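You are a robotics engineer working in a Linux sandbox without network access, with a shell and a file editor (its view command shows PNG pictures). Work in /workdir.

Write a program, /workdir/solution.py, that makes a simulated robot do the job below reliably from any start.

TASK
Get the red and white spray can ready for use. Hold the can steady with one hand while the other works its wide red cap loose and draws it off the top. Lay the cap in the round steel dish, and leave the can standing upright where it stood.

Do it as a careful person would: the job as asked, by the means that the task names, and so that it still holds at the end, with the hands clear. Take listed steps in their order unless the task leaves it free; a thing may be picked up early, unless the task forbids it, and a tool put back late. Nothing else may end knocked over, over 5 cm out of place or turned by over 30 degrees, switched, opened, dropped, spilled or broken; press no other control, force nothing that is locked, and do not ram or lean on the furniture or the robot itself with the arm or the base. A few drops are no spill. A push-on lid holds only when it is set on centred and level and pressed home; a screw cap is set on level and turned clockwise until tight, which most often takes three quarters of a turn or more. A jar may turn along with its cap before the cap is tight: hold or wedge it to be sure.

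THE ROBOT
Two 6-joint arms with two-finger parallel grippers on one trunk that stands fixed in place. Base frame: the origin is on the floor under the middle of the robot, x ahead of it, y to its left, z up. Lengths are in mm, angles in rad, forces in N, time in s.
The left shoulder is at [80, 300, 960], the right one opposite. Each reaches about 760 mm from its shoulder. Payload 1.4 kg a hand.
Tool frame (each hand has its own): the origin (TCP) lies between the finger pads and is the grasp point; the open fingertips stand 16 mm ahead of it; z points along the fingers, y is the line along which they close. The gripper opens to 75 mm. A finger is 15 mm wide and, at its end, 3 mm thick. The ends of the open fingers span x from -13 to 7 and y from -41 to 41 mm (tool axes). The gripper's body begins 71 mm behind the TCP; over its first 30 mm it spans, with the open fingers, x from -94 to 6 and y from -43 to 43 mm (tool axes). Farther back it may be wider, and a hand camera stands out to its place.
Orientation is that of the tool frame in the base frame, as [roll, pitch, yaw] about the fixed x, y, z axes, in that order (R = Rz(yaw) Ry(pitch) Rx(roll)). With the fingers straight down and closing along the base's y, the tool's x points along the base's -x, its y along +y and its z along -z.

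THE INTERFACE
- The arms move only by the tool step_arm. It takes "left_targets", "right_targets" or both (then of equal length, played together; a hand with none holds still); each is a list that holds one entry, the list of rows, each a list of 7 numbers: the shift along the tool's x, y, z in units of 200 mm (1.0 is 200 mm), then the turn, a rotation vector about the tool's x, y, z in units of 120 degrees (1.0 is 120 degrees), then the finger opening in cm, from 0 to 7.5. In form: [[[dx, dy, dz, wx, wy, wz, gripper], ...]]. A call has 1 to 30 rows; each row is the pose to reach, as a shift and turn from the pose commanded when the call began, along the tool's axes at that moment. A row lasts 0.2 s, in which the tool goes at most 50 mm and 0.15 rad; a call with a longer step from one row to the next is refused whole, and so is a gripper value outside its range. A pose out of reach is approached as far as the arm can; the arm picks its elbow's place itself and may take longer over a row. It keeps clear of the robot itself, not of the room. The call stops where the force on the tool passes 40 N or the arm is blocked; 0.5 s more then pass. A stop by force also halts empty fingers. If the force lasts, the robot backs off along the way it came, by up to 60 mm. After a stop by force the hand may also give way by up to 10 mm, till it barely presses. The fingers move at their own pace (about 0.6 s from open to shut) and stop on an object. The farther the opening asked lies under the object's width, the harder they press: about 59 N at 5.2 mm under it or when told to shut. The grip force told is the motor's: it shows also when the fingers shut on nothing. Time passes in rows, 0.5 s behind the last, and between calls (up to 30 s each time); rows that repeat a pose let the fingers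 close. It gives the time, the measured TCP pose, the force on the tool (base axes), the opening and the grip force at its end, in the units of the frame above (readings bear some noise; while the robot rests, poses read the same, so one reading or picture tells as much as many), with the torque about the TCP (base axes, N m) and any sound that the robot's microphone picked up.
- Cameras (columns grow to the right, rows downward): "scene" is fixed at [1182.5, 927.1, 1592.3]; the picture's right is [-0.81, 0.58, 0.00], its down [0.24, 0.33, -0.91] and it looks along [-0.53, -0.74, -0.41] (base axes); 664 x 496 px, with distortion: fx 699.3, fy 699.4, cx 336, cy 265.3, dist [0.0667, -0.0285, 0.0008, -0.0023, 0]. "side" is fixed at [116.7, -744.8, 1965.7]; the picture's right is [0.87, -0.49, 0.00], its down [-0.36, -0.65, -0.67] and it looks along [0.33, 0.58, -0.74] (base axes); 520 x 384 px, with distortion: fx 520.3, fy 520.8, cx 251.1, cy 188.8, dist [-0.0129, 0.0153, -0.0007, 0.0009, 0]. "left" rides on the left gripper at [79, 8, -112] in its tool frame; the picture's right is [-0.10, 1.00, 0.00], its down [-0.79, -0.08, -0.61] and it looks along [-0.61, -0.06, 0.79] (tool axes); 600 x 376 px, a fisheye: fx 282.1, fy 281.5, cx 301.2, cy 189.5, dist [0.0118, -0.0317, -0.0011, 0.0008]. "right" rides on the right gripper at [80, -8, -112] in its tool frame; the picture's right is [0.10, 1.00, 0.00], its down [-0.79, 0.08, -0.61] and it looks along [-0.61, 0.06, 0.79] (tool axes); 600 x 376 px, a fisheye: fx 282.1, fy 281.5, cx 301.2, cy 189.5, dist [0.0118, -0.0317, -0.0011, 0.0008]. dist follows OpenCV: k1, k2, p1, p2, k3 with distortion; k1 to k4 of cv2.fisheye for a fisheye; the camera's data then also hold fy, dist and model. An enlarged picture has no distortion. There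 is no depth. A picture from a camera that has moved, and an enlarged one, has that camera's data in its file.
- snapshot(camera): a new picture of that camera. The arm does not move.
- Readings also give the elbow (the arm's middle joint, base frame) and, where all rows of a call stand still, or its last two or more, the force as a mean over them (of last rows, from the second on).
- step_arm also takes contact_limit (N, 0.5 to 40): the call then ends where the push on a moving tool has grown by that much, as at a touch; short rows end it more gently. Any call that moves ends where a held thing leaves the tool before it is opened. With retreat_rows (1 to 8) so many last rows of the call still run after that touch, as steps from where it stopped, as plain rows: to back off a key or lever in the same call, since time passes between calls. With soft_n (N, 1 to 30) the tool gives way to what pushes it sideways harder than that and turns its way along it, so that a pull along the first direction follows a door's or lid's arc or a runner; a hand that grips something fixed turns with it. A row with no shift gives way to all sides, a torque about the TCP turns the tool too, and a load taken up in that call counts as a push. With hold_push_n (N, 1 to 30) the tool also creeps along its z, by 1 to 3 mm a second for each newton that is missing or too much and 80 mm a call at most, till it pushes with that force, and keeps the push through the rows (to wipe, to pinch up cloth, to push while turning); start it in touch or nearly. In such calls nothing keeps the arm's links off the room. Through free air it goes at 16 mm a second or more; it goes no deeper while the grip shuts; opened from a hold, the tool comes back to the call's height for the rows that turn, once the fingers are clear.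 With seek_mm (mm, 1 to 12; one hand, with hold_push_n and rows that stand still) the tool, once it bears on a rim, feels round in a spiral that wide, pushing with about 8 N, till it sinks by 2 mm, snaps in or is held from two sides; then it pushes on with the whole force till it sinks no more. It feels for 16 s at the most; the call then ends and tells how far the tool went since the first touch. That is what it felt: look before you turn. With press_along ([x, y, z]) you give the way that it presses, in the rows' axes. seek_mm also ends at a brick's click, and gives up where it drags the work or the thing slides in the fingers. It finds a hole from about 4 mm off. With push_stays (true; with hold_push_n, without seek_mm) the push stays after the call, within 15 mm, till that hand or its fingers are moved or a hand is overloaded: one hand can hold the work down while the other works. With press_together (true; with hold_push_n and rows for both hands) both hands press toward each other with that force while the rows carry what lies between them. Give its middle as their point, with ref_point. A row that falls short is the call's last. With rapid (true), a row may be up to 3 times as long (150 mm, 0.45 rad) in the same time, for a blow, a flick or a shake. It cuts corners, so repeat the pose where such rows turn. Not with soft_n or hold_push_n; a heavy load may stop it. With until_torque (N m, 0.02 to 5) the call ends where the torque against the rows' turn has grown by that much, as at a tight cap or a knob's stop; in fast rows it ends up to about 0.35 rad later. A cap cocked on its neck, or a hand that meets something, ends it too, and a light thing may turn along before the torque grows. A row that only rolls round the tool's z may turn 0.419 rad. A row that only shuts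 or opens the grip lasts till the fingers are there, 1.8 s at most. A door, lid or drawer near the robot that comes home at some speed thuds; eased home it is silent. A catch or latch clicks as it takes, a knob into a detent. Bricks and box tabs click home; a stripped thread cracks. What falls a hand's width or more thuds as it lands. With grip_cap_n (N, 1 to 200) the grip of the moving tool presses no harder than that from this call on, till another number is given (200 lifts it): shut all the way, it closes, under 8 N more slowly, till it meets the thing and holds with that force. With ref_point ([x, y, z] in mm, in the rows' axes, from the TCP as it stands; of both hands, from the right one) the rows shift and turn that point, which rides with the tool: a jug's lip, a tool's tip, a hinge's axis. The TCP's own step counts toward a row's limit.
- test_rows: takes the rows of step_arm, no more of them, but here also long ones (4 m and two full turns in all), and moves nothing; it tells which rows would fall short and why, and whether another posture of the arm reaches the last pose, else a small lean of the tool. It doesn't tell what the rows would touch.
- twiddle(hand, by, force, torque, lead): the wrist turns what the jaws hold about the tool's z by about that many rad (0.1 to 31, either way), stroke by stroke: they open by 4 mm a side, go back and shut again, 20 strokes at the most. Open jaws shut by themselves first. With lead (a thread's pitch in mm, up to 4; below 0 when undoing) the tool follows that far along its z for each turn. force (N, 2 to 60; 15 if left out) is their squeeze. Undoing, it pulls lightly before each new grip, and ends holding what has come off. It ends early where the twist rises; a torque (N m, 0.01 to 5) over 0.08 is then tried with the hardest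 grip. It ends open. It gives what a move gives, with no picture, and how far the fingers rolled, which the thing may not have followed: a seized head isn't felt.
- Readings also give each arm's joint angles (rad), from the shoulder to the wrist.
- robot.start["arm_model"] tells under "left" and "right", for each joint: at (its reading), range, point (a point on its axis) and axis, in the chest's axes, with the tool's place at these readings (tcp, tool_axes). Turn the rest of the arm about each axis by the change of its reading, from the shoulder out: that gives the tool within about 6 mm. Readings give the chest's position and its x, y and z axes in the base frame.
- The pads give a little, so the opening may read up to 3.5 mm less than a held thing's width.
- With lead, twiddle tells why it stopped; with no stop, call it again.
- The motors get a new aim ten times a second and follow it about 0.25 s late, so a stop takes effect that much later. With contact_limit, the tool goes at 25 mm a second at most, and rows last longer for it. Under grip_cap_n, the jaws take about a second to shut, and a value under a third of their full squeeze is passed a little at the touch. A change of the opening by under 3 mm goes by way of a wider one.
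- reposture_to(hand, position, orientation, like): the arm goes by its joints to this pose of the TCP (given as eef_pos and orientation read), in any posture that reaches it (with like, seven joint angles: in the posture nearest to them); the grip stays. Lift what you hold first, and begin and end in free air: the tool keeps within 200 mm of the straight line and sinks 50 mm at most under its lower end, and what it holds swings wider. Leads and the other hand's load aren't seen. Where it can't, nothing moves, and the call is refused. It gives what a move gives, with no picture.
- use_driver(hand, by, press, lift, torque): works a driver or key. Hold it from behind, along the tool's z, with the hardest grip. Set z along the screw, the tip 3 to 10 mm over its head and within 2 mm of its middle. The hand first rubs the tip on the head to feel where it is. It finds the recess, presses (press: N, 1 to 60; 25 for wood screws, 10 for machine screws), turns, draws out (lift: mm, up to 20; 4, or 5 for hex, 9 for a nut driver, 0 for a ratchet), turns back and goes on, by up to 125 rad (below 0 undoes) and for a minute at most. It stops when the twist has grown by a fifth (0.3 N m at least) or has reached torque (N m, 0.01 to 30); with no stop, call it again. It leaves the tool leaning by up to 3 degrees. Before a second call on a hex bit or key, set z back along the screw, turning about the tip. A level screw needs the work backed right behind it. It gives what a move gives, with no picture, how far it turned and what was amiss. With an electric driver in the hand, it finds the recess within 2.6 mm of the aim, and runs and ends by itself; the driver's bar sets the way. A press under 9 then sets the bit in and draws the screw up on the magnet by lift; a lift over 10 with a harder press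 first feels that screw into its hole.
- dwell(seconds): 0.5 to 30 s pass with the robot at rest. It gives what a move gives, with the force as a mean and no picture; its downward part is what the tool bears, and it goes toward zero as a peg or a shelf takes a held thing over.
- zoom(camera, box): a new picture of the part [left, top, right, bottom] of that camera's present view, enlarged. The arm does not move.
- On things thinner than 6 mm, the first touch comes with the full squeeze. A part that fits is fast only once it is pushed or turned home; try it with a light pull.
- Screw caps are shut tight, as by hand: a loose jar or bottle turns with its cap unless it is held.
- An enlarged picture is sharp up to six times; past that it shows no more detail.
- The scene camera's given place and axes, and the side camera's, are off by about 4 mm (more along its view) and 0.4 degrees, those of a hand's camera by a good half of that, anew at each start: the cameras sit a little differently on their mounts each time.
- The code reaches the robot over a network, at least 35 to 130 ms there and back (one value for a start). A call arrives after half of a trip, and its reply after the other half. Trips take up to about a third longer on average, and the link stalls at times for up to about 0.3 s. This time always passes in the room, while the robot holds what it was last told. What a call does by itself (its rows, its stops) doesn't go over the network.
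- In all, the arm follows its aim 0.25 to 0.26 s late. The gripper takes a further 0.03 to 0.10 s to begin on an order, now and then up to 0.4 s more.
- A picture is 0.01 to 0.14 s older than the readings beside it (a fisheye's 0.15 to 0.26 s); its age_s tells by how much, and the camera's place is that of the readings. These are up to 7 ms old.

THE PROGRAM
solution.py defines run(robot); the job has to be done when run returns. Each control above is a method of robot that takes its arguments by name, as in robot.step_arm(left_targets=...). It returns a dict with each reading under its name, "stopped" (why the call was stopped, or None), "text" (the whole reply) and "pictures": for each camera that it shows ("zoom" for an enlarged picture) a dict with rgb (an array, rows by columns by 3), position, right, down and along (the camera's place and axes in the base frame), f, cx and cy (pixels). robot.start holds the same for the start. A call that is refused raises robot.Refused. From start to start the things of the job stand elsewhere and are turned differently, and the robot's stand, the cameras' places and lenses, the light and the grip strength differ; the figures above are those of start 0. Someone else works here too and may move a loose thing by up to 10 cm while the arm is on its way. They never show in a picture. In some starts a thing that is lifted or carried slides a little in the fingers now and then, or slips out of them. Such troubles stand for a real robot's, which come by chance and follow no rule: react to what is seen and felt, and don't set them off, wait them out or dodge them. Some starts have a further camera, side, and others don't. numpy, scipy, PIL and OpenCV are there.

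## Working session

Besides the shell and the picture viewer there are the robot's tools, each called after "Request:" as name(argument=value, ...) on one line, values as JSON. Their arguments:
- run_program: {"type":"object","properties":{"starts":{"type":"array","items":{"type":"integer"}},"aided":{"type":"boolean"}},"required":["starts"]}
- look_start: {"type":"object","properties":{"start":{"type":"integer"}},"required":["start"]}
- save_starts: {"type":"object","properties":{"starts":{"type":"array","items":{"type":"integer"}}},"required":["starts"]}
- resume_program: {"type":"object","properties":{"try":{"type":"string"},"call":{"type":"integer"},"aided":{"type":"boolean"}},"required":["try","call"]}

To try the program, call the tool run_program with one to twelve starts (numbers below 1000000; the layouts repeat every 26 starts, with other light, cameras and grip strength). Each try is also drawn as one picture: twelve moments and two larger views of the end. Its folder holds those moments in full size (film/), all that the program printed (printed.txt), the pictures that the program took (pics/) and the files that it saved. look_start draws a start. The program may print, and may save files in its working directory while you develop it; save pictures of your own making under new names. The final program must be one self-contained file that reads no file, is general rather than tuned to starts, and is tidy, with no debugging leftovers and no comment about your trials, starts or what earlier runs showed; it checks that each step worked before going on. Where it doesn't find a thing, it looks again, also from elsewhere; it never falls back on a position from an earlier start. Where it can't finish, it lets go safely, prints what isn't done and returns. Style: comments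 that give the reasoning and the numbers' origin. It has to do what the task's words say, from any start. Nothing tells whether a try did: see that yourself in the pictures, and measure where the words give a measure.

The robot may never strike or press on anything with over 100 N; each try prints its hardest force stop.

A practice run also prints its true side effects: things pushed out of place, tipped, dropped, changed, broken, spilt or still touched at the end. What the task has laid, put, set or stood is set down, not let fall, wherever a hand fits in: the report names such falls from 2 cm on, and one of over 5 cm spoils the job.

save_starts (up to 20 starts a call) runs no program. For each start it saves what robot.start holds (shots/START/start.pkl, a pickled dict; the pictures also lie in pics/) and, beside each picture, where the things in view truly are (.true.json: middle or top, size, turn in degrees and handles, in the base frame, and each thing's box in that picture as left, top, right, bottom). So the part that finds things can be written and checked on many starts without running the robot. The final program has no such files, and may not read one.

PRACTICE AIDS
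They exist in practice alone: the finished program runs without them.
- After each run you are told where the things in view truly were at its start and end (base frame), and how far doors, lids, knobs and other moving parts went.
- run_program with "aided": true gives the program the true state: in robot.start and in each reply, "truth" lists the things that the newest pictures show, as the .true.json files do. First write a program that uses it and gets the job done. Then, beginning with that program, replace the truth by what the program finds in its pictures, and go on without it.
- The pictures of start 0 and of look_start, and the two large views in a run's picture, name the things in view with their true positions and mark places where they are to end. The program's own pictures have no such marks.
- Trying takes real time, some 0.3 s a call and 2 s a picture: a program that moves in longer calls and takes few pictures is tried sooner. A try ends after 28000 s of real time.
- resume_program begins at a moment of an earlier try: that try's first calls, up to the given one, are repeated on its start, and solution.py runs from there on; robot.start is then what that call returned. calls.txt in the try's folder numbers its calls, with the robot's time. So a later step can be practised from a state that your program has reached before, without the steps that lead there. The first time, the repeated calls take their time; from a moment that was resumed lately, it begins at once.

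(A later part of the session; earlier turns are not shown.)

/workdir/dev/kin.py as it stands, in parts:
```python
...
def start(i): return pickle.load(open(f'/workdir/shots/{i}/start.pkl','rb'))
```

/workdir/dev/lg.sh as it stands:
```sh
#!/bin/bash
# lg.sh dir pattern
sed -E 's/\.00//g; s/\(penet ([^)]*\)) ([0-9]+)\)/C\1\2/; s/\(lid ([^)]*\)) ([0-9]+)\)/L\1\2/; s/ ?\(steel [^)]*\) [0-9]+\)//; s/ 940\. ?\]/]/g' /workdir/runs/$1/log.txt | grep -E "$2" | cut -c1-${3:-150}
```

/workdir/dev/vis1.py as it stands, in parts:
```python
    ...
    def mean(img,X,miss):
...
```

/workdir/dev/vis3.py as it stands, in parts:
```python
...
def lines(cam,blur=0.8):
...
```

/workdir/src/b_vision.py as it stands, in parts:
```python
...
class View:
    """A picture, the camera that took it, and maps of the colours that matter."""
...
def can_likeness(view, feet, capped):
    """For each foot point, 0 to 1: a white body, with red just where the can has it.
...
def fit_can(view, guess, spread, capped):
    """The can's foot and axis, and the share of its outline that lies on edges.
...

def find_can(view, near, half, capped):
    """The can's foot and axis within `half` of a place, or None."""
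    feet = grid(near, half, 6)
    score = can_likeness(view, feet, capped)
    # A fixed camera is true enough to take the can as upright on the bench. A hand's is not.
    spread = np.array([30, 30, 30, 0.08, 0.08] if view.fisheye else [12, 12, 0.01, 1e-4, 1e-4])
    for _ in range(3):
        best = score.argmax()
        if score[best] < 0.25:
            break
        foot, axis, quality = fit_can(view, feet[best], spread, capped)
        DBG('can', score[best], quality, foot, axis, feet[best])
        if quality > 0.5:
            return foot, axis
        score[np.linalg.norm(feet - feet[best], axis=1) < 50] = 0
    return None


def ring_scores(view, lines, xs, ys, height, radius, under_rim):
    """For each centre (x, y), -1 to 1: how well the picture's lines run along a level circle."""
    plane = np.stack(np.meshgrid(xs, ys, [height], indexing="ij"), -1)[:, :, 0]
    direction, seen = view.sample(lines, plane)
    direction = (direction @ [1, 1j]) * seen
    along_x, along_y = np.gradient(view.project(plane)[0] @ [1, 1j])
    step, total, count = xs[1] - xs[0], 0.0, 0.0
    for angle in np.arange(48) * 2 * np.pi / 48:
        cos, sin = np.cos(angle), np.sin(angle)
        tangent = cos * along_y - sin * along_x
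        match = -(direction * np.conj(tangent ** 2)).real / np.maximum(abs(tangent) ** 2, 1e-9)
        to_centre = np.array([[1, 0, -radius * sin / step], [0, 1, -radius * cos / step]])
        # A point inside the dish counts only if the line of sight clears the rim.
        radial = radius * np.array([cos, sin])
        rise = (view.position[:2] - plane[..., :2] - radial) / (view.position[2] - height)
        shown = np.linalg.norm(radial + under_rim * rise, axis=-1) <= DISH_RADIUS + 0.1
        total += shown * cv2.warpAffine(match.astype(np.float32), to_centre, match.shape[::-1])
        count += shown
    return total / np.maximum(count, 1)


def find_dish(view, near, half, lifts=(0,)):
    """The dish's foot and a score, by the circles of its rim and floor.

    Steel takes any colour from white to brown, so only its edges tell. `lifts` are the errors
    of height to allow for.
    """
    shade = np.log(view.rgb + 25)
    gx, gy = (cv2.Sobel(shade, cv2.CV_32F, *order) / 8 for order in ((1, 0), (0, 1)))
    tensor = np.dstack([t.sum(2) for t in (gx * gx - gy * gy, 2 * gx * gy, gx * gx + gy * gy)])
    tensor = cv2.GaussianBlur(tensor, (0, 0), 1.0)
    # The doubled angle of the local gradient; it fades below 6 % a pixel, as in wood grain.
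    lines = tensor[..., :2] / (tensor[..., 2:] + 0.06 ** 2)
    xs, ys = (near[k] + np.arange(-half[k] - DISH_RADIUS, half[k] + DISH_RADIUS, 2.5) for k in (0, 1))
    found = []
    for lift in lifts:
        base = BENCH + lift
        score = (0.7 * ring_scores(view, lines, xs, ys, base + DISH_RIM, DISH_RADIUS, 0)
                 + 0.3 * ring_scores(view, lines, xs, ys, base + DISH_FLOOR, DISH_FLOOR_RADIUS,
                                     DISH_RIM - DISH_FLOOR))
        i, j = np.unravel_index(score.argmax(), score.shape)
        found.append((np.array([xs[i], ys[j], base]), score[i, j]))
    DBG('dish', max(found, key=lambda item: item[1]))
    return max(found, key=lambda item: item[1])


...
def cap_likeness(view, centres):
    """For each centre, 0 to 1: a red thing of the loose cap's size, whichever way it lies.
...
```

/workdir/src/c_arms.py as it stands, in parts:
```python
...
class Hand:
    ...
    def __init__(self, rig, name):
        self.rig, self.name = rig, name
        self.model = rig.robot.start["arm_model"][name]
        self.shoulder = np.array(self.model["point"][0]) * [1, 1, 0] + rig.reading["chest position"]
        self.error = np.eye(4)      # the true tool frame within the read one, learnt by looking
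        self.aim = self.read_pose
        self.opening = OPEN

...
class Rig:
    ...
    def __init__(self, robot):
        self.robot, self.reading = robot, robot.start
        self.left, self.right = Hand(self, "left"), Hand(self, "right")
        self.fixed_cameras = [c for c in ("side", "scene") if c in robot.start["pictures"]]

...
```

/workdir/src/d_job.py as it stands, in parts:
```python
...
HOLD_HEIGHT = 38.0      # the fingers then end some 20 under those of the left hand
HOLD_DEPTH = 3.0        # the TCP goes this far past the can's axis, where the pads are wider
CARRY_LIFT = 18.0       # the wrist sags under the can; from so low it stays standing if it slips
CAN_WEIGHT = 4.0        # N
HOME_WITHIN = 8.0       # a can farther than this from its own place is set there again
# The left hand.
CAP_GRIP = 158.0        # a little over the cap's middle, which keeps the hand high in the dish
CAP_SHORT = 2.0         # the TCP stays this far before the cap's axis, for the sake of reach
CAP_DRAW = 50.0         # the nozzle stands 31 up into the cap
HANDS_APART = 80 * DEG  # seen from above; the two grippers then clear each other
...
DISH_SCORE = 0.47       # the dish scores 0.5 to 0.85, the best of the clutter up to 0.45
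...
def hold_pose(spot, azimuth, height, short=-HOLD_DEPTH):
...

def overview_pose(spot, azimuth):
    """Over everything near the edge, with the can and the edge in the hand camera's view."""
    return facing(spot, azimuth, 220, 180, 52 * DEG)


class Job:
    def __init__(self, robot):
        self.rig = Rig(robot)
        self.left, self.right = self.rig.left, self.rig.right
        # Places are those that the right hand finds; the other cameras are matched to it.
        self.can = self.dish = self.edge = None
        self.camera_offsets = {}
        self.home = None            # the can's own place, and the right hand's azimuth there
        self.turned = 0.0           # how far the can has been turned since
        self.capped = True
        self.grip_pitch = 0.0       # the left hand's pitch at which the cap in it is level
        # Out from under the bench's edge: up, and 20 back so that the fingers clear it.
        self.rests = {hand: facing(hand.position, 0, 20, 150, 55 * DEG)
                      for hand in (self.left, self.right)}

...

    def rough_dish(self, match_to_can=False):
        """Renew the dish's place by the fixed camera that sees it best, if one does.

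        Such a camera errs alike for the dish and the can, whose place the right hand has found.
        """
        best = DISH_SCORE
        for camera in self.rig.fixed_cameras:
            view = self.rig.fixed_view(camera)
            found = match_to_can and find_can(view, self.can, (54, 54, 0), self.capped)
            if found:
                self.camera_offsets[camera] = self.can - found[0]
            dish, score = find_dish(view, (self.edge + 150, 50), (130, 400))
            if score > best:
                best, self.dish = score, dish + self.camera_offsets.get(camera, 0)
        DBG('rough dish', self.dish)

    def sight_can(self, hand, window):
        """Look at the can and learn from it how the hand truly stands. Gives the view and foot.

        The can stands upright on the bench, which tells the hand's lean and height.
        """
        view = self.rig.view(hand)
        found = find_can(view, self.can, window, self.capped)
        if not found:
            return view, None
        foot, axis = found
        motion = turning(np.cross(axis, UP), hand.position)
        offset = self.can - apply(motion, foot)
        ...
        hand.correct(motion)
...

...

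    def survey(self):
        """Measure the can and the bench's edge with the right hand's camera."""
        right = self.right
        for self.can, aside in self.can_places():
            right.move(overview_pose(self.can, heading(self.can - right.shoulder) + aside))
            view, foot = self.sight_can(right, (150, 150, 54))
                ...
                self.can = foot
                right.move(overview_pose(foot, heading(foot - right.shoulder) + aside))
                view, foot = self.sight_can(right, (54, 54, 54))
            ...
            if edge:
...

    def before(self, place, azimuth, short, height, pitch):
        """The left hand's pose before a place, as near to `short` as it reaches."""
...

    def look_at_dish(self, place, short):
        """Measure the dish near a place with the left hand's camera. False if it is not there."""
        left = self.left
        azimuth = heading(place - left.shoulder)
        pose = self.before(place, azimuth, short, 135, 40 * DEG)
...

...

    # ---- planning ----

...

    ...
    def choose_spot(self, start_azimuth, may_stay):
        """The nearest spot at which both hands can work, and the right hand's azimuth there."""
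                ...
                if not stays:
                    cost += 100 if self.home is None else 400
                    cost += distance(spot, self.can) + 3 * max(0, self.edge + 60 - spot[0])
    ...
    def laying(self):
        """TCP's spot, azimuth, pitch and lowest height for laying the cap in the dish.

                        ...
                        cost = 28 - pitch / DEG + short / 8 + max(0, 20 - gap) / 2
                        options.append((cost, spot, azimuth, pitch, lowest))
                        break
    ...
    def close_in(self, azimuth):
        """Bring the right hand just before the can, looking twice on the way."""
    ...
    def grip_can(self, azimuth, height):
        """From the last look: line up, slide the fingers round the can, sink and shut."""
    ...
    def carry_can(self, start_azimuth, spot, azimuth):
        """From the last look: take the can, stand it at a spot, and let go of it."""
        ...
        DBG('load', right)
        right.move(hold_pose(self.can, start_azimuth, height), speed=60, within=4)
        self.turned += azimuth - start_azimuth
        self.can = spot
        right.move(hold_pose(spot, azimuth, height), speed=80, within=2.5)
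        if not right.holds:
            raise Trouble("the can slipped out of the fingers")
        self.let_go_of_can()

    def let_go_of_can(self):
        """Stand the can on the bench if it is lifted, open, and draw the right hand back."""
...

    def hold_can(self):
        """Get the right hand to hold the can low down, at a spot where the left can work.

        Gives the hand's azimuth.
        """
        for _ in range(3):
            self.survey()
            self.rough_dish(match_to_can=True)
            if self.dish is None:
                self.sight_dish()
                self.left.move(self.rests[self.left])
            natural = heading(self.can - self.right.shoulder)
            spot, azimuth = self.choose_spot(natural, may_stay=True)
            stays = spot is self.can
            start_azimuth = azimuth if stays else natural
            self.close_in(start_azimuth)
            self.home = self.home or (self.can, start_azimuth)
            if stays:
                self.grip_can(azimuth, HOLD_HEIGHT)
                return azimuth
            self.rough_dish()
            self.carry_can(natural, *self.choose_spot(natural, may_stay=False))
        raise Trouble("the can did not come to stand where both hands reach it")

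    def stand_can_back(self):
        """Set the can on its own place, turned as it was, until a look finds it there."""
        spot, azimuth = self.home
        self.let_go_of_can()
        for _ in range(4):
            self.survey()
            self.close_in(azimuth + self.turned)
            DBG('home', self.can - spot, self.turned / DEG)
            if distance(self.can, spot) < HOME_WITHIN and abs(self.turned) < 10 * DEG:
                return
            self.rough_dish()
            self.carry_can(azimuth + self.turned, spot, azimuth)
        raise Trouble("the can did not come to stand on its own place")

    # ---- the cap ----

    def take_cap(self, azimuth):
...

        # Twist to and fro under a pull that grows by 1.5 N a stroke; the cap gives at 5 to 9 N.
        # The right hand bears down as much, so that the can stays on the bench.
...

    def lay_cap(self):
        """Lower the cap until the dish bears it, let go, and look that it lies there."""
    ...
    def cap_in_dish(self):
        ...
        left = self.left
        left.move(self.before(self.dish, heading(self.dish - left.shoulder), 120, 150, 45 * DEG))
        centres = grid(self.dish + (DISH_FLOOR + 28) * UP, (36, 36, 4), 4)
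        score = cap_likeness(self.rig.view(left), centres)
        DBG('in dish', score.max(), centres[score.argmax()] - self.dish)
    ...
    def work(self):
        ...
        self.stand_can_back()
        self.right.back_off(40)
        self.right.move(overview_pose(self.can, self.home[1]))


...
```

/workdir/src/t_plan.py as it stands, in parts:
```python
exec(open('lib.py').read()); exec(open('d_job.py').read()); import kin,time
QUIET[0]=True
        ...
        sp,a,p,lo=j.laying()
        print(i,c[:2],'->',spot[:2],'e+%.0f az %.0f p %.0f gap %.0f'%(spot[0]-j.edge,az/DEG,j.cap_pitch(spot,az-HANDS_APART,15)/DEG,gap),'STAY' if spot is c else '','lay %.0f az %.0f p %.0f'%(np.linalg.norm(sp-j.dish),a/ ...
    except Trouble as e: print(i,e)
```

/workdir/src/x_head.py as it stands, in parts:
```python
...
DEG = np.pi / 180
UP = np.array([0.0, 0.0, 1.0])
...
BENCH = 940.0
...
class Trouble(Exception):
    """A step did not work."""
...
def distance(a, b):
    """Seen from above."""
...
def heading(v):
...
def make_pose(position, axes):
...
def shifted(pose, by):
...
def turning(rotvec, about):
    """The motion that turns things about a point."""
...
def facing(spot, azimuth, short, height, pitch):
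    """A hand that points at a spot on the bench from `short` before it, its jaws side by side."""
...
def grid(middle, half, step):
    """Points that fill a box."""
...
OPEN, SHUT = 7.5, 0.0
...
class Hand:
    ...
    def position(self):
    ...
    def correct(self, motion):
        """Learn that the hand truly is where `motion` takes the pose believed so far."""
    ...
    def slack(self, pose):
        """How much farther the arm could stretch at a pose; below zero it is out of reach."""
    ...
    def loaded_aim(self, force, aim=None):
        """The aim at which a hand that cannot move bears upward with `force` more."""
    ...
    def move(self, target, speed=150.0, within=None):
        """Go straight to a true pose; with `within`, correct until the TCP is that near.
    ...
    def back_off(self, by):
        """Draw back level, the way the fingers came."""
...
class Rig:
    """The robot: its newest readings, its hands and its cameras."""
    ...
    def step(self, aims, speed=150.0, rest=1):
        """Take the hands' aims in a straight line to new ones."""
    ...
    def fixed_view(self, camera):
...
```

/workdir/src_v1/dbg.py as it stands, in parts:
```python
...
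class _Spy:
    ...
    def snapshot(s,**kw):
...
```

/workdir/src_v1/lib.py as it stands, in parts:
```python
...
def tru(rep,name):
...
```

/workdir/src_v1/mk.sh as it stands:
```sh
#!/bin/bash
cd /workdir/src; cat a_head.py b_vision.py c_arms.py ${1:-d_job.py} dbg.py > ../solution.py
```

```bash
cd /workdir/src && grep -n -E ' (69|70|71|72)\.[0-9] s' ../runs/014_start1/calls.txt | head; cat > x_pull.py <<'EOF'
import json
TW=10; GAIN=0.5; STEP=1.5; LAG=2
def DBG(*a): pass
def run(robot):
    rig=Rig(robot); left,right=rig.left,rig.right; left.opening=right.opening=SHUT
    starts={h:h.position for h in (left,right)}; right_aim=right.aim
    apart=left.position[2]-right.position[2]
    for stroke in range(16):
        twist=(TW if stroke==0 else 2*TW)*(-1)**stroke*DEG
        aims={left:left.loaded_aim(STEP,turning(twist*UP,left.aim[:3,3])@left.aim), right:right.loaded_aim(-STEP*(stroke>=LAG))}
        rig.step({h:shifted(a,GAIN*(starts[h]-h.position)*[1,1,0]) for h,a in aims.items()},speed=40)
        T=[(x['name'][:3],x.get('centre'),x.get('tilt'),x.get('turn',x.get('yaw'))) for x in rig.reading.get('truth',[]) if x['name'] in('lid','penetrating oil can')]
        print(STEP*(stroke+1),np.round(left.position-starts[left]),np.round(right.position-starts[right]),T,'pop' in rig.reading['text'],'reach' in rig.reading['text'])
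        if left.position[2]-right.position[2]>apart+12: break
    rig.step({right:right_aim})
    s=robot.snapshot(camera='side'); print([x for x in s['truth'] if x['name'] in('lid','penetrating oil can')])
EOF
sed -i 's/robot.start\["arm_model"\]/MODEL["arm_model"]/' /dev/null; python3 - <<'EOF'
import pickle
s=pickle.load(open('/workdir/shots/1/start.pkl','rb'))
m=repr(s['arm_model'])
t=open('/workdir/src/a_head.py').read()+open('/workdir/src/c_arms.py').read().replace('rig.robot.start["arm_model"]','MODEL').replace('if c in robot.start["pictures"]','')+'\nMODEL=%s\n'%m
open('/workdir/src/x_head.py','w').write(t)
for side in ('right',): print(s['arm_model'][side]['range'])
EOF
cat x_head.py x_pull.py > ../solution.py
```

```text
57:57 70.5 s step_arm
58:58 71.8 s step_arm
[[-2.58309, 3.01942], [-1.53589, 2.05949], [0.0, 0.0], [0.03491, 3.05433], [-1.53589, 1.53589], [0.03491, 3.10669], [-2.05949, 2.05949]]sed: couldn't edit /dev/null: not a regular file
```

Request:
resume_program(try="014_start1", call=57, aided=true)

```text
start 1: the program ran to its end; ended at 80 s after 8 calls; force stops 0; side effects: spray lubricant is still touched; spray lubricant/cap is still touched; picture: runs/016_start1/film.png
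truly, at the start (base frame, mm): penetrating oil can middle [684.0, -67.0, 1021.0], turned 47.0 degrees; parts dish top [645.0, 185.0, 954.0], turned -130.0 degrees; steel parts dish middle [645.0, 185.0, 961.0], turned -130.0 degrees; lid middle [684.0, -67.0, 1093.0], turned 47.0 degrees; orange flat screwdriver middle [830.0, -252.0, 953.0], turned -86.0 degrees
truly, at the end (base frame, mm): penetrating oil can middle [589.0, -14.0, 1021.0], turned 58.0 degrees; parts dish top [645.0, 185.0, 954.0], turned -130.0 degrees; lid middle [581.0, -27.0, 1163.0], turned 43.0 degrees; steel parts dish middle [645.0, 185.0, 961.0], turned -130.0 degrees; broad plastic scraper middle [826.0, -52.0, 942.0], turned -87.0 degrees; orange flat screwdriver middle [830.0, -252.0, 953.0], turned -86.0 degrees; shaft handwheel middle [950.0, -203.0, 1019.0], turned to -0.0 degrees (shut 0.0, open 360.0); microfibre cloth middle [953.0, 197.0, 943.0], its own corners [[787.0, 366.0, 944.0], [785.0, 43.0, 943.0], [1108.0, 34.0, 944.0], [1110.0, 358.0, 943.0]], 100% lying open
truly, parts that move: shaft handwheel turns from 0 (shut) to 360 (open) degrees: -0 at the start, -0 to -0 on the way, -0 at the end; hex cover bolt turns from 0 (shut) to 180 (open) degrees: 0 at the start, 0 to 0 on the way, 0 at the end
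1.5 [ 1. -0.  0.] [-1.  1.  0.] [('pen', [589.0, -15.0, 1021.0], 1, 58.0), ('lid', [588.0, -16.0, 1093.0], 1, 64.0)] False False
3.0 [5. 3. 3.] [ 1. -2.  1.] [('pen', [592.0, -15.0, 1022.0], 2, 54.0), ('lid', [593.0, -14.0, 1094.0], 2, 50.0)] False False
4.5 [-3. -1.  2.] [-2.  4.  0.] [('pen', [586.0, -14.0, 1022.0], 2, 60.0), ('lid', [585.0, -16.0, 1094.0], 2, 63.0)] False False
6.0 [4. 3. 3.] [ 2. -0. -1.] [('pen', [591.0, -14.0, 1022.0], 2, 55.0), ('lid', [592.0, -12.0, 1094.0], 1, 49.0)] False False
7.5 [-4. -1.  3.] [-1.  5. -1.] [('pen', [586.0, -15.0, 1022.0], 3, 61.0), ('lid', [584.0, -17.0, 1094.0], 3, 63.0)] False False
9.0 [-5. -9. 70.] [ 2.  1. -3.] [('pen', [588.0, -15.0, 1021.0], 0, 58.0), ('lid', [581.0, -27.0, 1163.0], 10, 43.0)] True False
[{'name': 'penetrating oil can', 'centre': [589.0, -14.0, 1021.0], 'size': [66.0, 66.0, 162.0], 'yaw': 58.0, 'tilt': 0, 'foot_top_z': [940.0, 1102.0]}, {'name': 'lid', 'centre': [581.0, -27.0, 1163.0], 'size': [66.0, 66.0, 46.0], 'yaw': 43.0, 'tilt': 10, 'foot_top_z': [1135.0, 1192.0]}]
```

```bash
cd /workdir/src && python3 - <<'EOF'
s=open('b_vision.py').read()
a=s.index('def find_can'); b=s.index('def ring_scores')
s=s[:a]+'''def find_can(view, near, half, capped):
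    """The can's foot and axis within `half` of a place, or None."""
    feet = grid(near, half, 6)
    score = can_likeness(view, feet, capped)
    # The colours tell the distance poorly, so of like scores the nearest to the place comes first.
    score *= 1 - 0.1 * np.linalg.norm(feet - near, axis=1) / max(*half, 1)
    # A fixed camera is true enough to take the can as upright on the bench. A hand's is not.
    spread = np.array([30, 30, 30, 0.08, 0.08] if view.fisheye else [12, 12, 0.01, 1e-4, 1e-4])
    # A true fit has 0.65 to 1 of its outline on edges; a false one seldom over a half.
    found, best = None, 0.55
    for _ in range(4):
        if score.max() < 0.22 or best > 0.75:
            break
        guess = feet[score.argmax()]
        foot, axis, quality = fit_can(view, guess, spread, capped)
        DBG('can', score.max(), quality, foot, axis, guess)
        if quality > best:
            found, best = (foot, axis), quality
        score[np.linalg.norm(feet - guess, axis=1) < 30] = 0
    return found


'''+s[b:]
s=s.replace('''    xs, ys = (near[k]''','''    lines[cv2.dilate(view.red, np.ones((9, 9))) > 0.6] = 0     # the cap has a round rim too
    xs, ys = (near[k]''')
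open('b_vision.py','w').write(s)

s=open('d_job.py').read()
def rep(old,new,cnt=1):
    global s
    assert s.count(old)==cnt,(old,s.count(old)); s=s.replace(old,new)
def between(a,b,new):
    global s
    i=s.index(a); j=s.index(b,i); s=s[:i]+new+s[j:]
rep('CARRY_LIFT = 18.0       # the wrist sags under the can; from so low it stays standing if it slips','CARRY_LIFT = 22.0       # the arm dips as it sets off; from so low a can that slips stays standing')
rep('HOME_WITHIN = 8.0       # a can farther than this from its own place is set there again\n','')
rep('CAP_DRAW = 50.0 ','CAP_DRAW = 55.0 ')
between('def overview_pose','class Job','')
rep('''        self.home = None            # the can's own place, and the right hand's azimuth there
        self.turned = 0.0           # how far the can has been turned since
''','''        self.home = {}              # the can's own place, by each camera that saw it there
        self.home_azimuth = None    # from where the right hand first took it
        self.turned = 0.0           # how far it has been turned since
''')
between('    def rough_dish','    def sight_can','''    def fixed_look(self, with_can):
        """Renew the dish's place by the fixed cameras. Gives its score, and the can by camera.

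        Such a camera errs alike for the dish and the can, whose place the right hand has found.
        """
        best, cans = 0.0, {}
        for camera in self.rig.fixed_cameras:
            view = self.rig.fixed_view(camera)
            found = with_can and find_can(view, self.can, (54, 54, 0), self.capped)
            if found:
                cans[camera] = found[0]
                self.camera_offsets[camera] = self.can - found[0]
            dish, score = find_dish(view, (self.edge + 150, 50), (130, 400))
            if score > max(best, DISH_SCORE):
                self.dish = dish + self.camera_offsets.get(camera, 0)
            best = max(best, score)
        DBG('rough dish', self.dish)
        return best, cans

''')
rep('''    def survey(self):
''','''    def overview(self, place, aside=0.0):
        """Put the right hand where its camera takes in a place and the bench's edge before it.

        It is then higher than anything near the edge. Past 420 from the shoulder the wrist
        cannot bend down so far.
        """
        right = self.right
        short = max(220, distance(place, right.shoulder) - 420)
        right.move(facing(place, heading(place - right.shoulder) + aside, short, 180, 52 * DEG))

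    def survey(self):
''')
rep("right.move(overview_pose(self.can, heading(self.can - right.shoulder) + aside))","self.overview(self.can, aside)")
rep("right.move(overview_pose(foot, heading(foot - right.shoulder) + aside))","self.overview(foot, aside)")
between('    def before(self','    # ---- planning','''    def face(self, place, short):
        """Put the left hand `short` before a place on the bench, for a look under its fingers.

        From farther back, where it has to be for a far place, it looks flatter.
        """
        azimuth = heading(place - self.left.shoulder)
        poses = [facing(place, azimuth, back, 140, max(52 - back / 5, 20) * DEG)
                 for back in range(short, 300, 10)]
        self.left.move(next((p for p in poses if self.left.slack(p) > 8), poses[-1]), speed=120)

    def look_at_dish(self, place, short):
        """Measure the dish near a place with the left hand's camera. False if it is not there."""
        self.face(place, short)
        view = self.rig.view(self.left)
        dish, score = find_dish(view, place, (110, 110), np.arange(-20, 21, 4))
        if score > DISH_SCORE:
            self.left.correct(make_pose(UP * (BENCH - dish[2]), np.eye(3)))
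            self.dish = np.r_[dish[:2], BENCH]
        return score > DISH_SCORE

    def confirm_dish(self):
        """Look from close by until the dish is found where it is thought to be."""
        for _ in range(3):
            thought = self.dish
            if not (self.look_at_dish(thought, 60) or self.fixed_look(False)[0] > DISH_SCORE):
                break
            if distance(self.dish, thought) < 30:
                return True
        return False

    def sight_dish(self):
        """Measure the dish; if it is not where it was, look for it along the bench."""
        if self.dish is not None and self.confirm_dish():
            return
        for aside in (280, 180, 380, 480):
            place = np.array([self.edge + 130, self.can[1] + aside, BENCH])
            if self.look_at_dish(place, 110) and self.confirm_dish():
                return
        raise Trouble("the dish was not found")

''')
rep("cost += 100 if self.home is None else 400","cost += 100 if self.home_azimuth is None else 400")
rep('''"""TCP's spot, azimuth, pitch and lowest height for laying the cap in the dish.''','''"""TCP's spot, azimuth, pitch, lowest height and gap to the can for laying the cap.''')
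rep("options.append((cost, spot, azimuth, pitch, lowest))","options.append((cost, spot, azimuth, pitch, lowest, gap))")
between("        right.move(hold_pose(self.can, start_azimuth, height), speed=60, within=4)","        if not right.holds:","""        right.move(hold_pose(self.can, start_azimuth, height), speed=60, within=4)
        # A short first leg takes up the joints' friction, and the next makes good the dip.
        start, turn = self.can, azimuth - start_azimuth
        for part in (0.1, 0.5, 1.0):
            self.can = start + part * (spot - start)
            self.turned = start_azimuth + part * turn - self.home_azimuth
            right.move(hold_pose(self.can, start_azimuth + part * turn, height), speed=80,
                       within=2.5 if part == 1 else None)
""")
between("    def hold_can(self):","    # ---- the cap ----",'''    def hold_can(self):
        """Get the right hand to hold the can low down, at a spot where the left can work.

        Gives the hand's azimuth.
        """
        for _ in range(3):
            self.survey()
            _, cans = self.fixed_look(True)
            if self.home_azimuth is None:
                self.home = {**cans, "right": self.can}
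            if self.dish is None:
                self.sight_dish()
                self.left.move(self.rests[self.left])
            natural = heading(self.can - self.right.shoulder)
            spot, azimuth = self.choose_spot(natural, may_stay=True)
            stays = spot is self.can
            self.close_in(azimuth if stays else natural)
            if self.home_azimuth is None:
                self.home_azimuth = azimuth if stays else natural
            if stays:
                self.grip_can(azimuth, HOLD_HEIGHT)
                return azimuth
            self.fixed_look(False)
            self.carry_can(natural, *self.choose_spot(natural, may_stay=False))
        raise Trouble("the can did not come to stand where both hands reach it")

    def stand_can_back(self):
        """Set the can on its own place, turned as it was, until a look finds it there.

        A fixed camera tells a shift to within 4, the right hand's only to within 12, as the play
        in the arm's joints moves it.
        """
        self.let_go_of_can()
        for _ in range(4):
            self.survey()
            _, cans = self.fixed_look(True)
            shifts = [cans[camera] - self.home[camera] for camera in cans if camera in self.home]
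            shift = np.mean(shifts, axis=0) if shifts else self.can - self.home["right"]
            DBG('home', shift, shifts, self.can - self.home["right"], self.turned / DEG)
            if np.linalg.norm(shift) < (10 if shifts else 18) and abs(self.turned) < 10 * DEG:
                return
            self.close_in(self.home_azimuth + self.turned)
            self.carry_can(self.home_azimuth + self.turned, self.can - shift, self.home_azimuth)
        raise Trouble("the can did not come to stand on its own place")

''')
between("        # Twist to and fro","    def lay_cap",'''        self.work_cap_loose()
        left.move(facing(self.can, azimuth, CAP_SHORT, CAP_GRIP + CAP_DRAW, pitch), speed=60, within=5)
        # The hand dips by up to 20 as it sets off sideways, so it leaves the nozzle on the rise.
        left.move(facing(self.can, azimuth, 55, CAP_GRIP + CAP_DRAW + 35, pitch), speed=60)
        if not left.holds:
            raise Trouble("the cap slipped out of the fingers")

    def work_cap_loose(self):
        """Twist the cap to and fro by 10 degrees under a growing pull; it gives at 3 to 12 N.

        The right hand bears down with what the can's weight does not take, so the can stays on
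        the bench. Each stroke also takes back half of what the hands have drifted sideways.
        """
        left, right = self.left, self.right
        more, right_aim = 1.2, right.aim
        starts = {hand: hand.position for hand in (left, right)}
        for stroke in range(20):
            twist = (10 if stroke == 0 else 20) * (-1) ** stroke * DEG
            aims = {left: left.loaded_aim(more, turning(twist * UP, left.aim[:3, 3]) @ left.aim),
                    right: right.loaded_aim(-more if stroke > 1 else 0)}
            self.rig.step({hand: shifted(aim, (starts[hand] - hand.position) * [0.5, 0.5, 0])
                           for hand, aim in aims.items()}, speed=40)
            DBG('pull', more * (stroke + 1), left, right)
            if (left.position - starts[left] - (right.position - starts[right]))[2] > 12:
                self.capped = False
                self.rig.step({right: right_aim})
                return
        self.rig.step({left: left.loaded_aim(-20 * more), right: right_aim})
        raise Trouble("the cap does not come loose")

''')
rep('''        self.rough_dish()
        self.sight_dish()
        spot, azimuth, pitch, lowest = self.laying()
''','''        if self.laying()[-1] < 10:      # the can is in the left hand's way, so it goes back first
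            left.move(facing(self.can + [20, 230, 0], 0, 0, 120, 20 * DEG), speed=120)
            self.stand_can_back()
        self.sight_dish()
        spot, azimuth, pitch, lowest, _ = self.laying()
''')
rep("        left.move(self.before(self.dish, heading(self.dish - left.shoulder), 120, 150, 45 * DEG))\n","        self.face(self.dish, 90)\n")
rep('''        left = self.left
        self.face(self.dish, 90)''','''        self.face(self.dish, 90)''')
rep("cap_likeness(self.rig.view(left), centres)","cap_likeness(self.rig.view(self.left), centres)")
rep('''        self.right.back_off(40)
        self.right.move(overview_pose(self.can, self.home[1]))
''','')
open('d_job.py','w').write(s)
EOF
./mk.sh; python3 t_plan.py | awk 'NR==1||NR==15||NR==20||NR==21||NR==26'; cat > t_mid.py <<'EOF'
exec(open('lib.py').read())
r=pickle.load(open('/workdir/runs/014_start8/s05_right.pkl','rb')); v=View(r['pictures']['right']); c=tru(r,'penetrating oil can')-[0,0,81]
print(c,find_can(v,c+[-5,3,0],(120,120,42),True))
for k in (18,20,22):
    r=pickle.load(open('/workdir/runs/014_start20/s%d_left.pkl'%k,'rb')); v=View(r['pictures']['left'])
    find_dish(v,(740,{18:-36,20:80,22:280}[k]),(110,110),np.arange(-20,21,4))
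EOF
python3 t_mid.py
```

```text
    can 0.74 0.97 [ 609.85 -279.37  932.74] [ 0.01 -0.    1.  ] [ 626. -276.  934.]
[ 607. -279.  940.] (array([ 609.85, -279.37,  932.74]), array([ 0.01, -0.  ,  1.  ]))
    dish (array([843.5,  55. , 920. ]), np.float64(0.25552723836480523))
    dish (array([756. , -26.5, 948. ]), np.float64(0.48493812084197996))
    dish (array([771., 156., 952.]), np.float64(0.2483442203203837))Traceback (most recent call last):
  File "/workdir/src/t_plan.py", line 10, in <module>
    sp,a,p,lo=j.laying()
    ^^^^^^^^^
ValueError: too many values to unpack (expected 4)
```

```bash
cd /workdir/src && sed -i 's/sp,a,p,lo=j.laying()/sp,a,p,lo,g=j.laying()/; s/j.dish\[:2\])$/j.dish[:2],"g %.0f"%g)/' t_plan.py && python3 t_plan.py | awk '{print $1,$(NF-1),$NF}' | tr '\n' ';'; cat > /workdir/dev/sum.py <<'EOF'
# short summary of the logs of one run: sum.py NNN
import sys,glob,re,numpy as np
for d in sorted(glob.glob('/workdir/runs/%s_*'%sys.argv[1]),key=lambda d:int(d.split('start')[1])):
    L=open(d+'/log.txt').read().split('\n'); out=[d.split('_')[-1]]
    tilt=[int(x) for l in L for x in re.findall(r'\(penet \([^)]*\) (\d+)\)',l)]
    q=[]
    for i,l in enumerate(L):
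        if l.startswith('can ') and not L[i+1].startswith('can '):
            j=i; qq=[]
            while L[j].startswith('can '): qq.append(float(L[j].split()[2])); j-=1
            if 'left' in L[j] or 'right' in L[j]: q.append(max(qq))
    pulls=[l.split()[1] for l in L if l.startswith('pull')]
    out.append('tilt%s q%.2f pull %s'%(max(tilt) if tilt else '-',min(q) if q else 0,pulls[-1] if pulls else '-'))
    out.append('carries %d'%sum(l.startswith('load') for l in L))
    out.append('home '+','.join('%.0f'%np.linalg.norm([float(x) for x in l.split('[')[1].split(']')[0].split()]) for l in L if l.startswith('home')))
    out.append('Ldish '+','.join(L[i+1].split()[-1][:-1] for i,l in enumerate(L) if l.startswith('snap') and ' left' in l and L[i+1].startswith('dish')))
    out.append('in '+','.join(l.split()[2] for l in L if l.startswith('in dish')))
    out+= [re.sub(r'approached as far as the arm can: ','',l)[:130] for l in L if (l.startswith('!!') and 'pop' not in l) or l.startswith('TROUBLE') or 'Error' in l]
    print(' | '.join(out))
EOF
```

```text
0 g 109;1 g 101;2 g 116;3 g 57;4 g 148;5 g 192;6 g 70;7 g 148;8 g 51;9 g 54;10 g 86;11 g 119;12 g 45;13 g 143;14 g 43;15 g 199;16 g 62;17 g 94;18 g 152;19 g 146;20 g 17;21 g 72;22 g 178;23 g 56;24 g 116;25 g 131;
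```

Request:
run_program(starts=[8,20,26,38,40,42], aided=true)

```text
start 8: the program ran to its end; ended at 167 s after 127 calls; force stops 0; side effects: spray lubricant is still touched; picture: runs/017_start8/film.png
truly, at the start (base frame, mm): penetrating oil can middle [607.0, -279.0, 1021.0], turned -166.0 degrees; parts dish top [662.0, 73.0, 954.0], turned -81.0 degrees; lid middle [607.0, -279.0, 1093.0], turned -166.0 degrees; steel parts dish middle [662.0, 73.0, 961.0], turned -81.0 degrees; orange flat screwdriver middle [830.0, -252.0, 953.0], turned -86.0 degrees
truly, at the end (base frame, mm): penetrating oil can middle [602.0, -279.0, 1023.0], turned -171.0 degrees; parts dish top [662.0, 73.0, 954.0], turned -81.0 degrees; orange flat screwdriver middle [830.0, -252.0, 953.0], turned -86.0 degrees; hex cover bolt middle [896.0, -432.0, 1037.0], turned to 0.0 degrees (shut 0.0, open 180.0); black combination spanner middle [826.0, -484.0, 942.0], turned -84.0 degrees; broad plastic scraper middle [826.0, -52.0, 942.0], turned -87.0 degrees; shaft handwheel middle [950.0, -203.0, 1019.0], turned to -0.0 degrees (shut 0.0, open 360.0); lid middle [636.0, 84.0, 977.0], turned -112.0 degrees; steel parts dish middle [662.0, 73.0, 961.0], turned -81.0 degrees; gearbox cover middle [940.0, -490.0, 1028.0], slid to 0.0 (shut -1.0, open 1.0); socket cap screw middle [898.0, -546.0, 1037.0], turned to 0.0 degrees (shut 0.0, open 360.0); slotted cover screw middle [980.0, -434.0, 1035.0], turned to 0.0 degrees (shut 0.0, open 360.0); filler pipe middle [965.0, -520.0, 1067.0], turned to 0.0 degrees (shut 0.0, open 180.0)
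truly, parts that move: hex cover bolt turns from 0 (shut) to 180 (open) degrees: 0 at the start, 0 to 0 on the way, 0 at the end; shaft handwheel turns from 0 (shut) to 360 (open) degrees: -0 at the start, -0 to -0 on the way, -0 at the end; socket cap screw turns from 0 (shut) to 360 (open) degrees: 0 at the start, 0 to 0 on the way, 0 at the end; gearbox cover slides from -1 (shut) to 1 (open) mm: 0 at the start, 0 to 0 on the way, 0 at the end; slotted cover screw turns from 0 (shut) to 360 (open) degrees: 0 at the start, 0 to 0 on the way, 0 at the end; filler pipe turns from 0 (shut) to 180 (open) degrees: 0 at the start, 0 to 0 on the way, 0 at the end
Not done: the right hand did not get to its place

start 20: the program ran to its end; ended at 29 s after 26 calls; force stops 0; side effects: spray lubricant/cap is still touched; picture: runs/017_start20/film.png
truly, at the start (base frame, mm): penetrating oil can middle [649.0, -210.0, 1021.0], turned -148.0 degrees; parts dish top [744.0, -34.0, 954.0], turned -85.0 degrees; lid middle [649.0, -210.0, 1093.0], turned -148.0 degrees; steel parts dish middle [744.0, -34.0, 961.0], turned -85.0 degrees
truly, at the end (base frame, mm): penetrating oil can middle [646.0, -209.0, 1021.0], turned -147.0 degrees; parts dish top [744.0, -34.0, 954.0], turned -85.0 degrees; lid middle [647.0, -210.0, 1093.0], turned -147.0 degrees; steel parts dish middle [744.0, -34.0, 961.0], turned -85.0 degrees; orange flat screwdriver middle [880.0, -252.0, 953.0], turned -86.0 degrees; broad plastic scraper middle [876.0, -52.0, 942.0], turned -87.0 degrees; shaft handwheel middle [1000.0, -203.0, 1019.0], turned to -0.0 degrees (shut 0.0, open 360.0); hex cover bolt middle [946.0, -432.0, 1037.0], turned to 0.0 degrees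 (shut 0.0, open 180.0); black combination spanner middle [876.0, -484.0, 942.0], turned -84.0 degrees; slotted cover screw middle [1030.0, -434.0, 1035.0], turned to 0.0 degrees (shut 0.0, open 360.0); gearbox cover middle [990.0, -490.0, 1028.0], slid to 0.0 (shut -1.0, open 1.0); socket cap screw middle [948.0, -546.0, 1037.0], turned to 0.0 degrees (shut 0.0, open 360.0)
truly, parts that move: hex cover bolt turns from 0 (shut) to 180 (open) degrees: 0 at the start, 0 to 0 on the way, 0 at the end; shaft handwheel turns from 0 (shut) to 360 (open) degrees: -0 at the start, -0 to -0 on the way, -0 at the end; gearbox cover slides from -1 (shut) to 1 (open) mm: 0 at the start, 0 to 0 on the way, 0 at the end; slotted cover screw turns from 0 (shut) to 360 (open) degrees: 0 at the start, 0 to 0 on the way, 0 at the end; socket cap screw turns from 0 (shut) to 360 (open) degrees: 0 at the start, 0 to 0 on the way, 0 at the end
Not done: the right hand did not get to its place

start 26: the program ran to its end; ended at 170 s after 134 calls; force stops 0; side effects: none; picture: runs/017_start26/film.png
truly, at the start (base frame, mm): penetrating oil can middle [635.0, -134.0, 1021.0], turned 167.0 degrees; parts dish top [675.0, 209.0, 954.0], turned 128.0 degrees; steel parts dish middle [675.0, 209.0, 961.0], turned 128.0 degrees; lid middle [635.0, -134.0, 1093.0], turned 167.0 degrees
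truly, at the end (base frame, mm): penetrating oil can middle [628.0, -132.0, 1021.0], turned 161.0 degrees; parts dish top [675.0, 209.0, 954.0], turned 128.0 degrees; lid middle [662.0, 210.0, 977.0], turned -132.0 degrees; steel parts dish middle [675.0, 209.0, 961.0], turned 128.0 degrees
truly, parts that move: shaft handwheel turns from 0 (shut) to 360 (open) degrees: -0 at the start, -0 to -0 on the way, -0 at the end; hex cover bolt turns from 0 (shut) to 180 (open) degrees: 0 at the start, 0 to 0 on the way, 0 at the end

start 38: the program ran to its end; ended at 181 s after 150 calls; force stops 0; side effects: none; picture: runs/017_start38/film.png
truly, at the start (base frame, mm): penetrating oil can middle [550.0, -197.0, 1021.0], turned -25.0 degrees; parts dish top [562.0, -16.0, 954.0], turned -35.0 degrees; lid middle [550.0, -197.0, 1093.0], turned -25.0 degrees; steel parts dish middle [562.0, -16.0, 961.0], turned -35.0 degrees
truly, at the end (base frame, mm): penetrating oil can middle [544.0, -198.0, 1021.0], turned -24.0 degrees; parts dish top [562.0, -16.0, 954.0], turned -35.0 degrees; lid middle [561.0, -7.0, 977.0], turned 13.0 degrees; steel parts dish middle [562.0, -16.0, 961.0], turned -35.0 degrees
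truly, parts that move: shaft handwheel turns from 0 (shut) to 360 (open) degrees: -0 at the start, -0 to -0 on the way, -0 at the end; hex cover bolt turns from 0 (shut) to 180 (open) degrees: 0 at the start, 0 to 0 on the way, 0 at the end; slotted cover screw turns from 0 (shut) to 360 (open) degrees: 0 at the start, 0 to 0 on the way, 0 at the end; gearbox cover slides from -1 (shut) to 1 (open) mm: 0 at the start, 0 to 0 on the way, 0 at the end

start 40: the program ran to its end; ended at 80 s after 67 calls; force stops 0; side effects: spray lubricant is still touched; picture: runs/017_start40/film.png
truly, at the start (base frame, mm): penetrating oil can middle [597.0, -222.0, 1021.0], turned -125.0 degrees; parts dish top [595.0, -56.0, 954.0], turned 64.0 degrees; lid middle [597.0, -222.0, 1093.0], turned -125.0 degrees; steel parts dish middle [595.0, -56.0, 961.0], turned 64.0 degrees
truly, at the end (base frame, mm): penetrating oil can middle [534.0, -248.0, 1022.0], turned -124.0 degrees; parts dish top [595.0, -56.0, 954.0], turned 64.0 degrees; lid middle [534.0, -250.0, 1094.0], turned -124.0 degrees; steel parts dish middle [595.0, -56.0, 961.0], turned 64.0 degrees; orange flat screwdriver middle [780.0, -252.0, 953.0], turned -86.0 degrees; broad plastic scraper middle [776.0, -52.0, 942.0], turned -87.0 degrees; black combination spanner middle [776.0, -484.0, 942.0], turned -84.0 degrees; hex cover bolt middle [846.0, -432.0, 1037.0], turned to 0.0 degrees (shut 0.0, open 180.0); shaft handwheel middle [900.0, -203.0, 1019.0], turned to -0.0 degrees (shut 0.0, open 360.0); gearbox cover middle [890.0, -490.0, 1028.0], slid to 0.0 (shut -1.0, open 1.0); socket cap screw middle [848.0, -546.0, 1037.0], turned to 0.0 degrees (shut 0.0, open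 360.0)
truly, parts that move: shaft handwheel turns from 0 (shut) to 360 (open) degrees: -0 at the start, -0 to -0 on the way, -0 at the end; hex cover bolt turns from 0 (shut) to 180 (open) degrees: 0 at the start, 0 to 0 on the way, 0 at the end; gearbox cover slides from -1 (shut) to 1 (open) mm: 0 at the start, 0 to 0 on the way, 0 at the end; slotted cover screw turns from 0 (shut) to 360 (open) degrees: 0 at the start, 0 to 0 on the way, 0 at the end; socket cap screw turns from 0 (shut) to 360 (open) degrees: 0 at the start, 0 to 0 on the way, 0 at the end; filler pipe turns from 0 (shut) to 180 (open) degrees: 0 at the start, 0 to 0 on the way, 0 at the end
Not done: the left hand did not get to its place

start 42: the program ran to its end; ended at 167 s after 136 calls; force stops 0; side effects: none; picture: runs/017_start42/film.png
truly, at the start (base frame, mm): penetrating oil can middle [624.0, -28.0, 1021.0], turned 90.0 degrees; parts dish top [631.0, 122.0, 954.0], turned -106.0 degrees; steel parts dish middle [631.0, 122.0, 961.0], turned -106.0 degrees; lid middle [624.0, -28.0, 1093.0], turned 90.0 degrees
truly, at the end (base frame, mm): penetrating oil can middle [624.0, -31.0, 1021.0], turned 90.0 degrees; parts dish top [631.0, 122.0, 954.0], turned -106.0 degrees; lid middle [621.0, 127.0, 977.0], turned 135.0 degrees; steel parts dish middle [631.0, 122.0, 961.0], turned -106.0 degrees; orange flat screwdriver middle [830.0, -202.0, 953.0], turned -86.0 degrees
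truly, parts that move: shaft handwheel turns from 0 (shut) to 360 (open) degrees: -0 at the start, -0 to -0 on the way, -0 at the end; hex cover bolt turns from 0 (shut) to 180 (open) degrees: 0 at the start, 0 to 0 on the way, 0 at the end
```

```bash
python3 /workdir/dev/sum.py 017
```

```text
start8 | tilt1 q0.75 pull 2.40 | carries 3 | home 226,13 | Ldish 0.60 | in 1.00 | TROUBLE the right hand did not get to its place
start20 | tilt0 q0.84 pull - | carries 1 | home  | Ldish  | in  | TROUBLE the right hand did not get to its place
start26 | tilt1 q0.70 pull 6.00 | carries 2 | home 144,8 | Ldish 0.61 | in 1.00
start38 | tilt1 q0.68 pull 2.40 | carries 3 | home 48,12,7 | Ldish 0.58 | in 1.00
start40 | tilt2 q0.60 pull - | carries 1 | home  | Ldish  | in  | !! None (left hand out of reach, row 2 (row 2: the arm would meet the other arm; short by 11.0 mm and 0.017 rad)) | !! None (left hand out of reach, row 1 (row 1: the arm would meet the other arm; short by 14.0 mm and 0.0 rad)) | !! None (left hand out of reach, row 1 (row 1: the arm would meet the other arm; short by 17.0 mm and 0.0 rad)) | !! None (left hand out of reach, row 1 (row 1: the arm would meet the other arm; short by 14.0 mm and 0.0 rad)) | !! None (left hand out of reach, row 1 (row 1: the arm would meet the other arm; short by 15.0 mm and 0.0 rad)) | TROUBLE the left hand did not get to its place
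start42 | tilt0 q0.63 pull 10.80 | carries 2 | home 47,3 | Ldish 0.61 | in 0.99
```

```bash
cd /workdir/dev; for s in 8 20; do ./lg.sh 017_start$s '.' 150 | tail -9; echo; done; ./lg.sh 017_start40 '^(plan|survey|sight|jaws|move.* l |snap.*left)' 150
```

```text
move t151 r [569.4 -279.8 1040.7] [2.2 9.9 -0.1] w75.0 F[-3 0 -2] lead[2 0 -2] -> [568.6 -279.6 1040. ] [2.5 10. 0. ]
move t153 r [597. -278.7 1041.2] [2.3 9.7 -0.1] w75.0 F[-4 -1 -2] lead[2 1 -3] -> [596.6 -278.4 1040. ] [2.5 10. 0. ]
jaws t154 r [597.2 -278.3 1041.7] [2.3 9.9 -0.1] w64.7 F[-2 -1 1] lead[2 0 -3]
load t156 r [597.6 -279. 1043.2] [2.3 10.2 -0. ] w64.7 F[-2 0 -4] lead[6 1 32]
move t159 r [596.3 -278. 1061.6] [2.8 10.5 0.2] w64.7 F[4 0 -4] lead[6 1 45] -> [596.6 -278.4 1062. ] [2.5 10. 0. ]
move t160 r [596.7 -277.2 1062.7] [2.5 10.3 0.2] w64.7 F[4 -2 -4] lead[7 0 45] -> [597.9 -278.3 1062. ] [2.5 10. 0. ]
move t161 r [607.5 -277.9 1095.9] [2.5 3.9 0.2] w13.7 F[-1 0 0] lead[2 0 10] -> [603.1 -278. 1062. ] [2.5 10. 0. ]
move t167 r [617.3 -276.4 1093.4] [2.6 8. 0.1] w13.5 F[-3 -1 7] lead[-15 -4 -81] -> [609.6 -277.5 1062. ] [2.5 10. 0. ]
TROUBLE the right hand did not get to its place

dish ([744.97 -41.5] 0.72)
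rough dish [755.76 -37.19]
plan (817.74 [632.47 -41.18] 0.70)
move t18 r [630.3 -212.7 1040.9] [8.3 9.9 0. ] w75.0 F[1 0 1] lead[-1 2 -5] -> [629.7 -212.8 1040. ] [8.2 10. 0. ]
move t20 r [657.9 -208.3 1039.7] [8.2 9.9 0.1] w75.0 F[-6 -2 -2] lead[1 1 -4] -> [657.4 -208.7 1040. ] [8.2 10. 0. ]
jaws t22 r [657.8 -207.9 1039.8] [8.3 9.9 0.2] w64.2 F[-4 0 0] lead[1 1 -4]
load t23 r [657.9 -208.1 1041.9] [8.2 10.6 0.2] w64.2 F[-5 -2 -4] lead[5 2 36]
move t29 r [658.7 -207.8 1079.3] [8.2 7.8 -0.2] w63.6 F[-4 0 2] lead[-1 -1 -14] -> [657.4 -208.7 1062. ] [8.2 10. 0. ]
TROUBLE the right hand did not get to its place

sight t4 r [370.7 -258.4 1129.8] [9.1 48.1 2. ] w75.0 F[-2 -2 -3] lead[4 4 2] [612.16 -218.03] [-4.84 0.02 -6.3 ] [-0.95 -4.33 0.71]
survey [612.83 -222.25] 494.83
plan (378 [548.83 -174.25] 0.52)
sight t9 r [529.1 -232.8 1055.8] [8.1 26.9 0. ] w75.0 F[-3 0 1] lead[-1 2 -3] [608.59 -222.28] [-9.31 -0.11 -8.93] [-0.34 -3.54 1.51]
sight t12 r [578.2 -226.1 1038.9] [8. 10.3 -0.4] w75.0 F[-2 1 0] lead[1 1 -5] [606.85 -222.82] [-10.07 -0.13 -9.11] [-0.33 -3.24 1.43]
plan (613.21 [534.85 -166.82] 0.52)
jaws t23 r [610.6 -223. 1038.9] [8.3 10. 0.2] w63.8 F[-2 0 -1] lead[2 -1 -2]
jaws t43 r [530.4 -166.5 1040.6] [30. 12.8 0.6] w75.0 F[-2 -1 0] lead[2 0 -2]
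sight t47 r [321.1 -227.2 1112.2] [16.1 51.4 0.1] w75.0 F[-1 -2 -4] lead[-1 0 2] [527.59 -173.18] [-7.23 -0.05 -4.97] [-0.2 -4.1 1.34]
survey [527.59 -173.18] 495.59
plan (80 [527.59 -173.18] 0.52)
sight t52 r [448.2 -216.4 1050.4] [28.9 27. -1.4] w75.0 F[0 0 1] lead[1 -2 -2] [525.88 -170.27] [-8.39 -0.09 -5.68] [0.33 -4.04 0.39]
sight t54 r [499.6 -184.1 1040.4] [30.6 11. 0.2] w75.0 F[1 0 1] lead[-2 2 -5] [526.38 -169.19] [-9.95 -0.08 -6.07] [0.37 -3.07 0.2 ]
jaws t64 r [529. -167.1 978. ] [29.9 9.9 -0.1] w63.8 F[-1 1 1] lead[-1 0 -6]
move t68 l [440.5 -60.1 1119.9] [-49.4 20.5 -0.6] w75.0 F[-6 5 -3] lead[1 -8 -1] -> [442.8 -69.6 1118. ] [-50. 20. -0.]
snap 14 left (C(512 -171 1021)0 L(512 -171 1093)0)
sight t68 l [455.6 -50.1 1102.6] [-50.2 25.1 -2.8] w75.0 F[-6 5 -3] lead[1 -8 -1] [526.38 -169.19] [15.2 18.13 8.19] [0.65 4.66 -1.87]
move t74 l [507.9 -147.6 1102. ] [-49.8 8.9 -0. ] w74.8 F[-8 12 6] lead[4 -13 -21] -> [507.1 -146.2 1098. ] [-50. 10. 0.]
snap 15 left (C(529 -225 1022)2 L(530 -227 1094)2)
sight t74 l [491.6 -91.6 1092.6] [-49.8 5.9 0.2] w74.8 F[-8 12 6] lead[4 -13 -21] [526.38 -169.19] [29.37 41.86 -44.05] [0.57 1.65 -1.62]
move t79 l [499.1 -110.4 1097. ] [-49.7 10. 0.1] w74.6 F[-14 22 3] lead[0 0 0] -> [510.3 -150. 1098. ] [-50. 10. 0.]
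```

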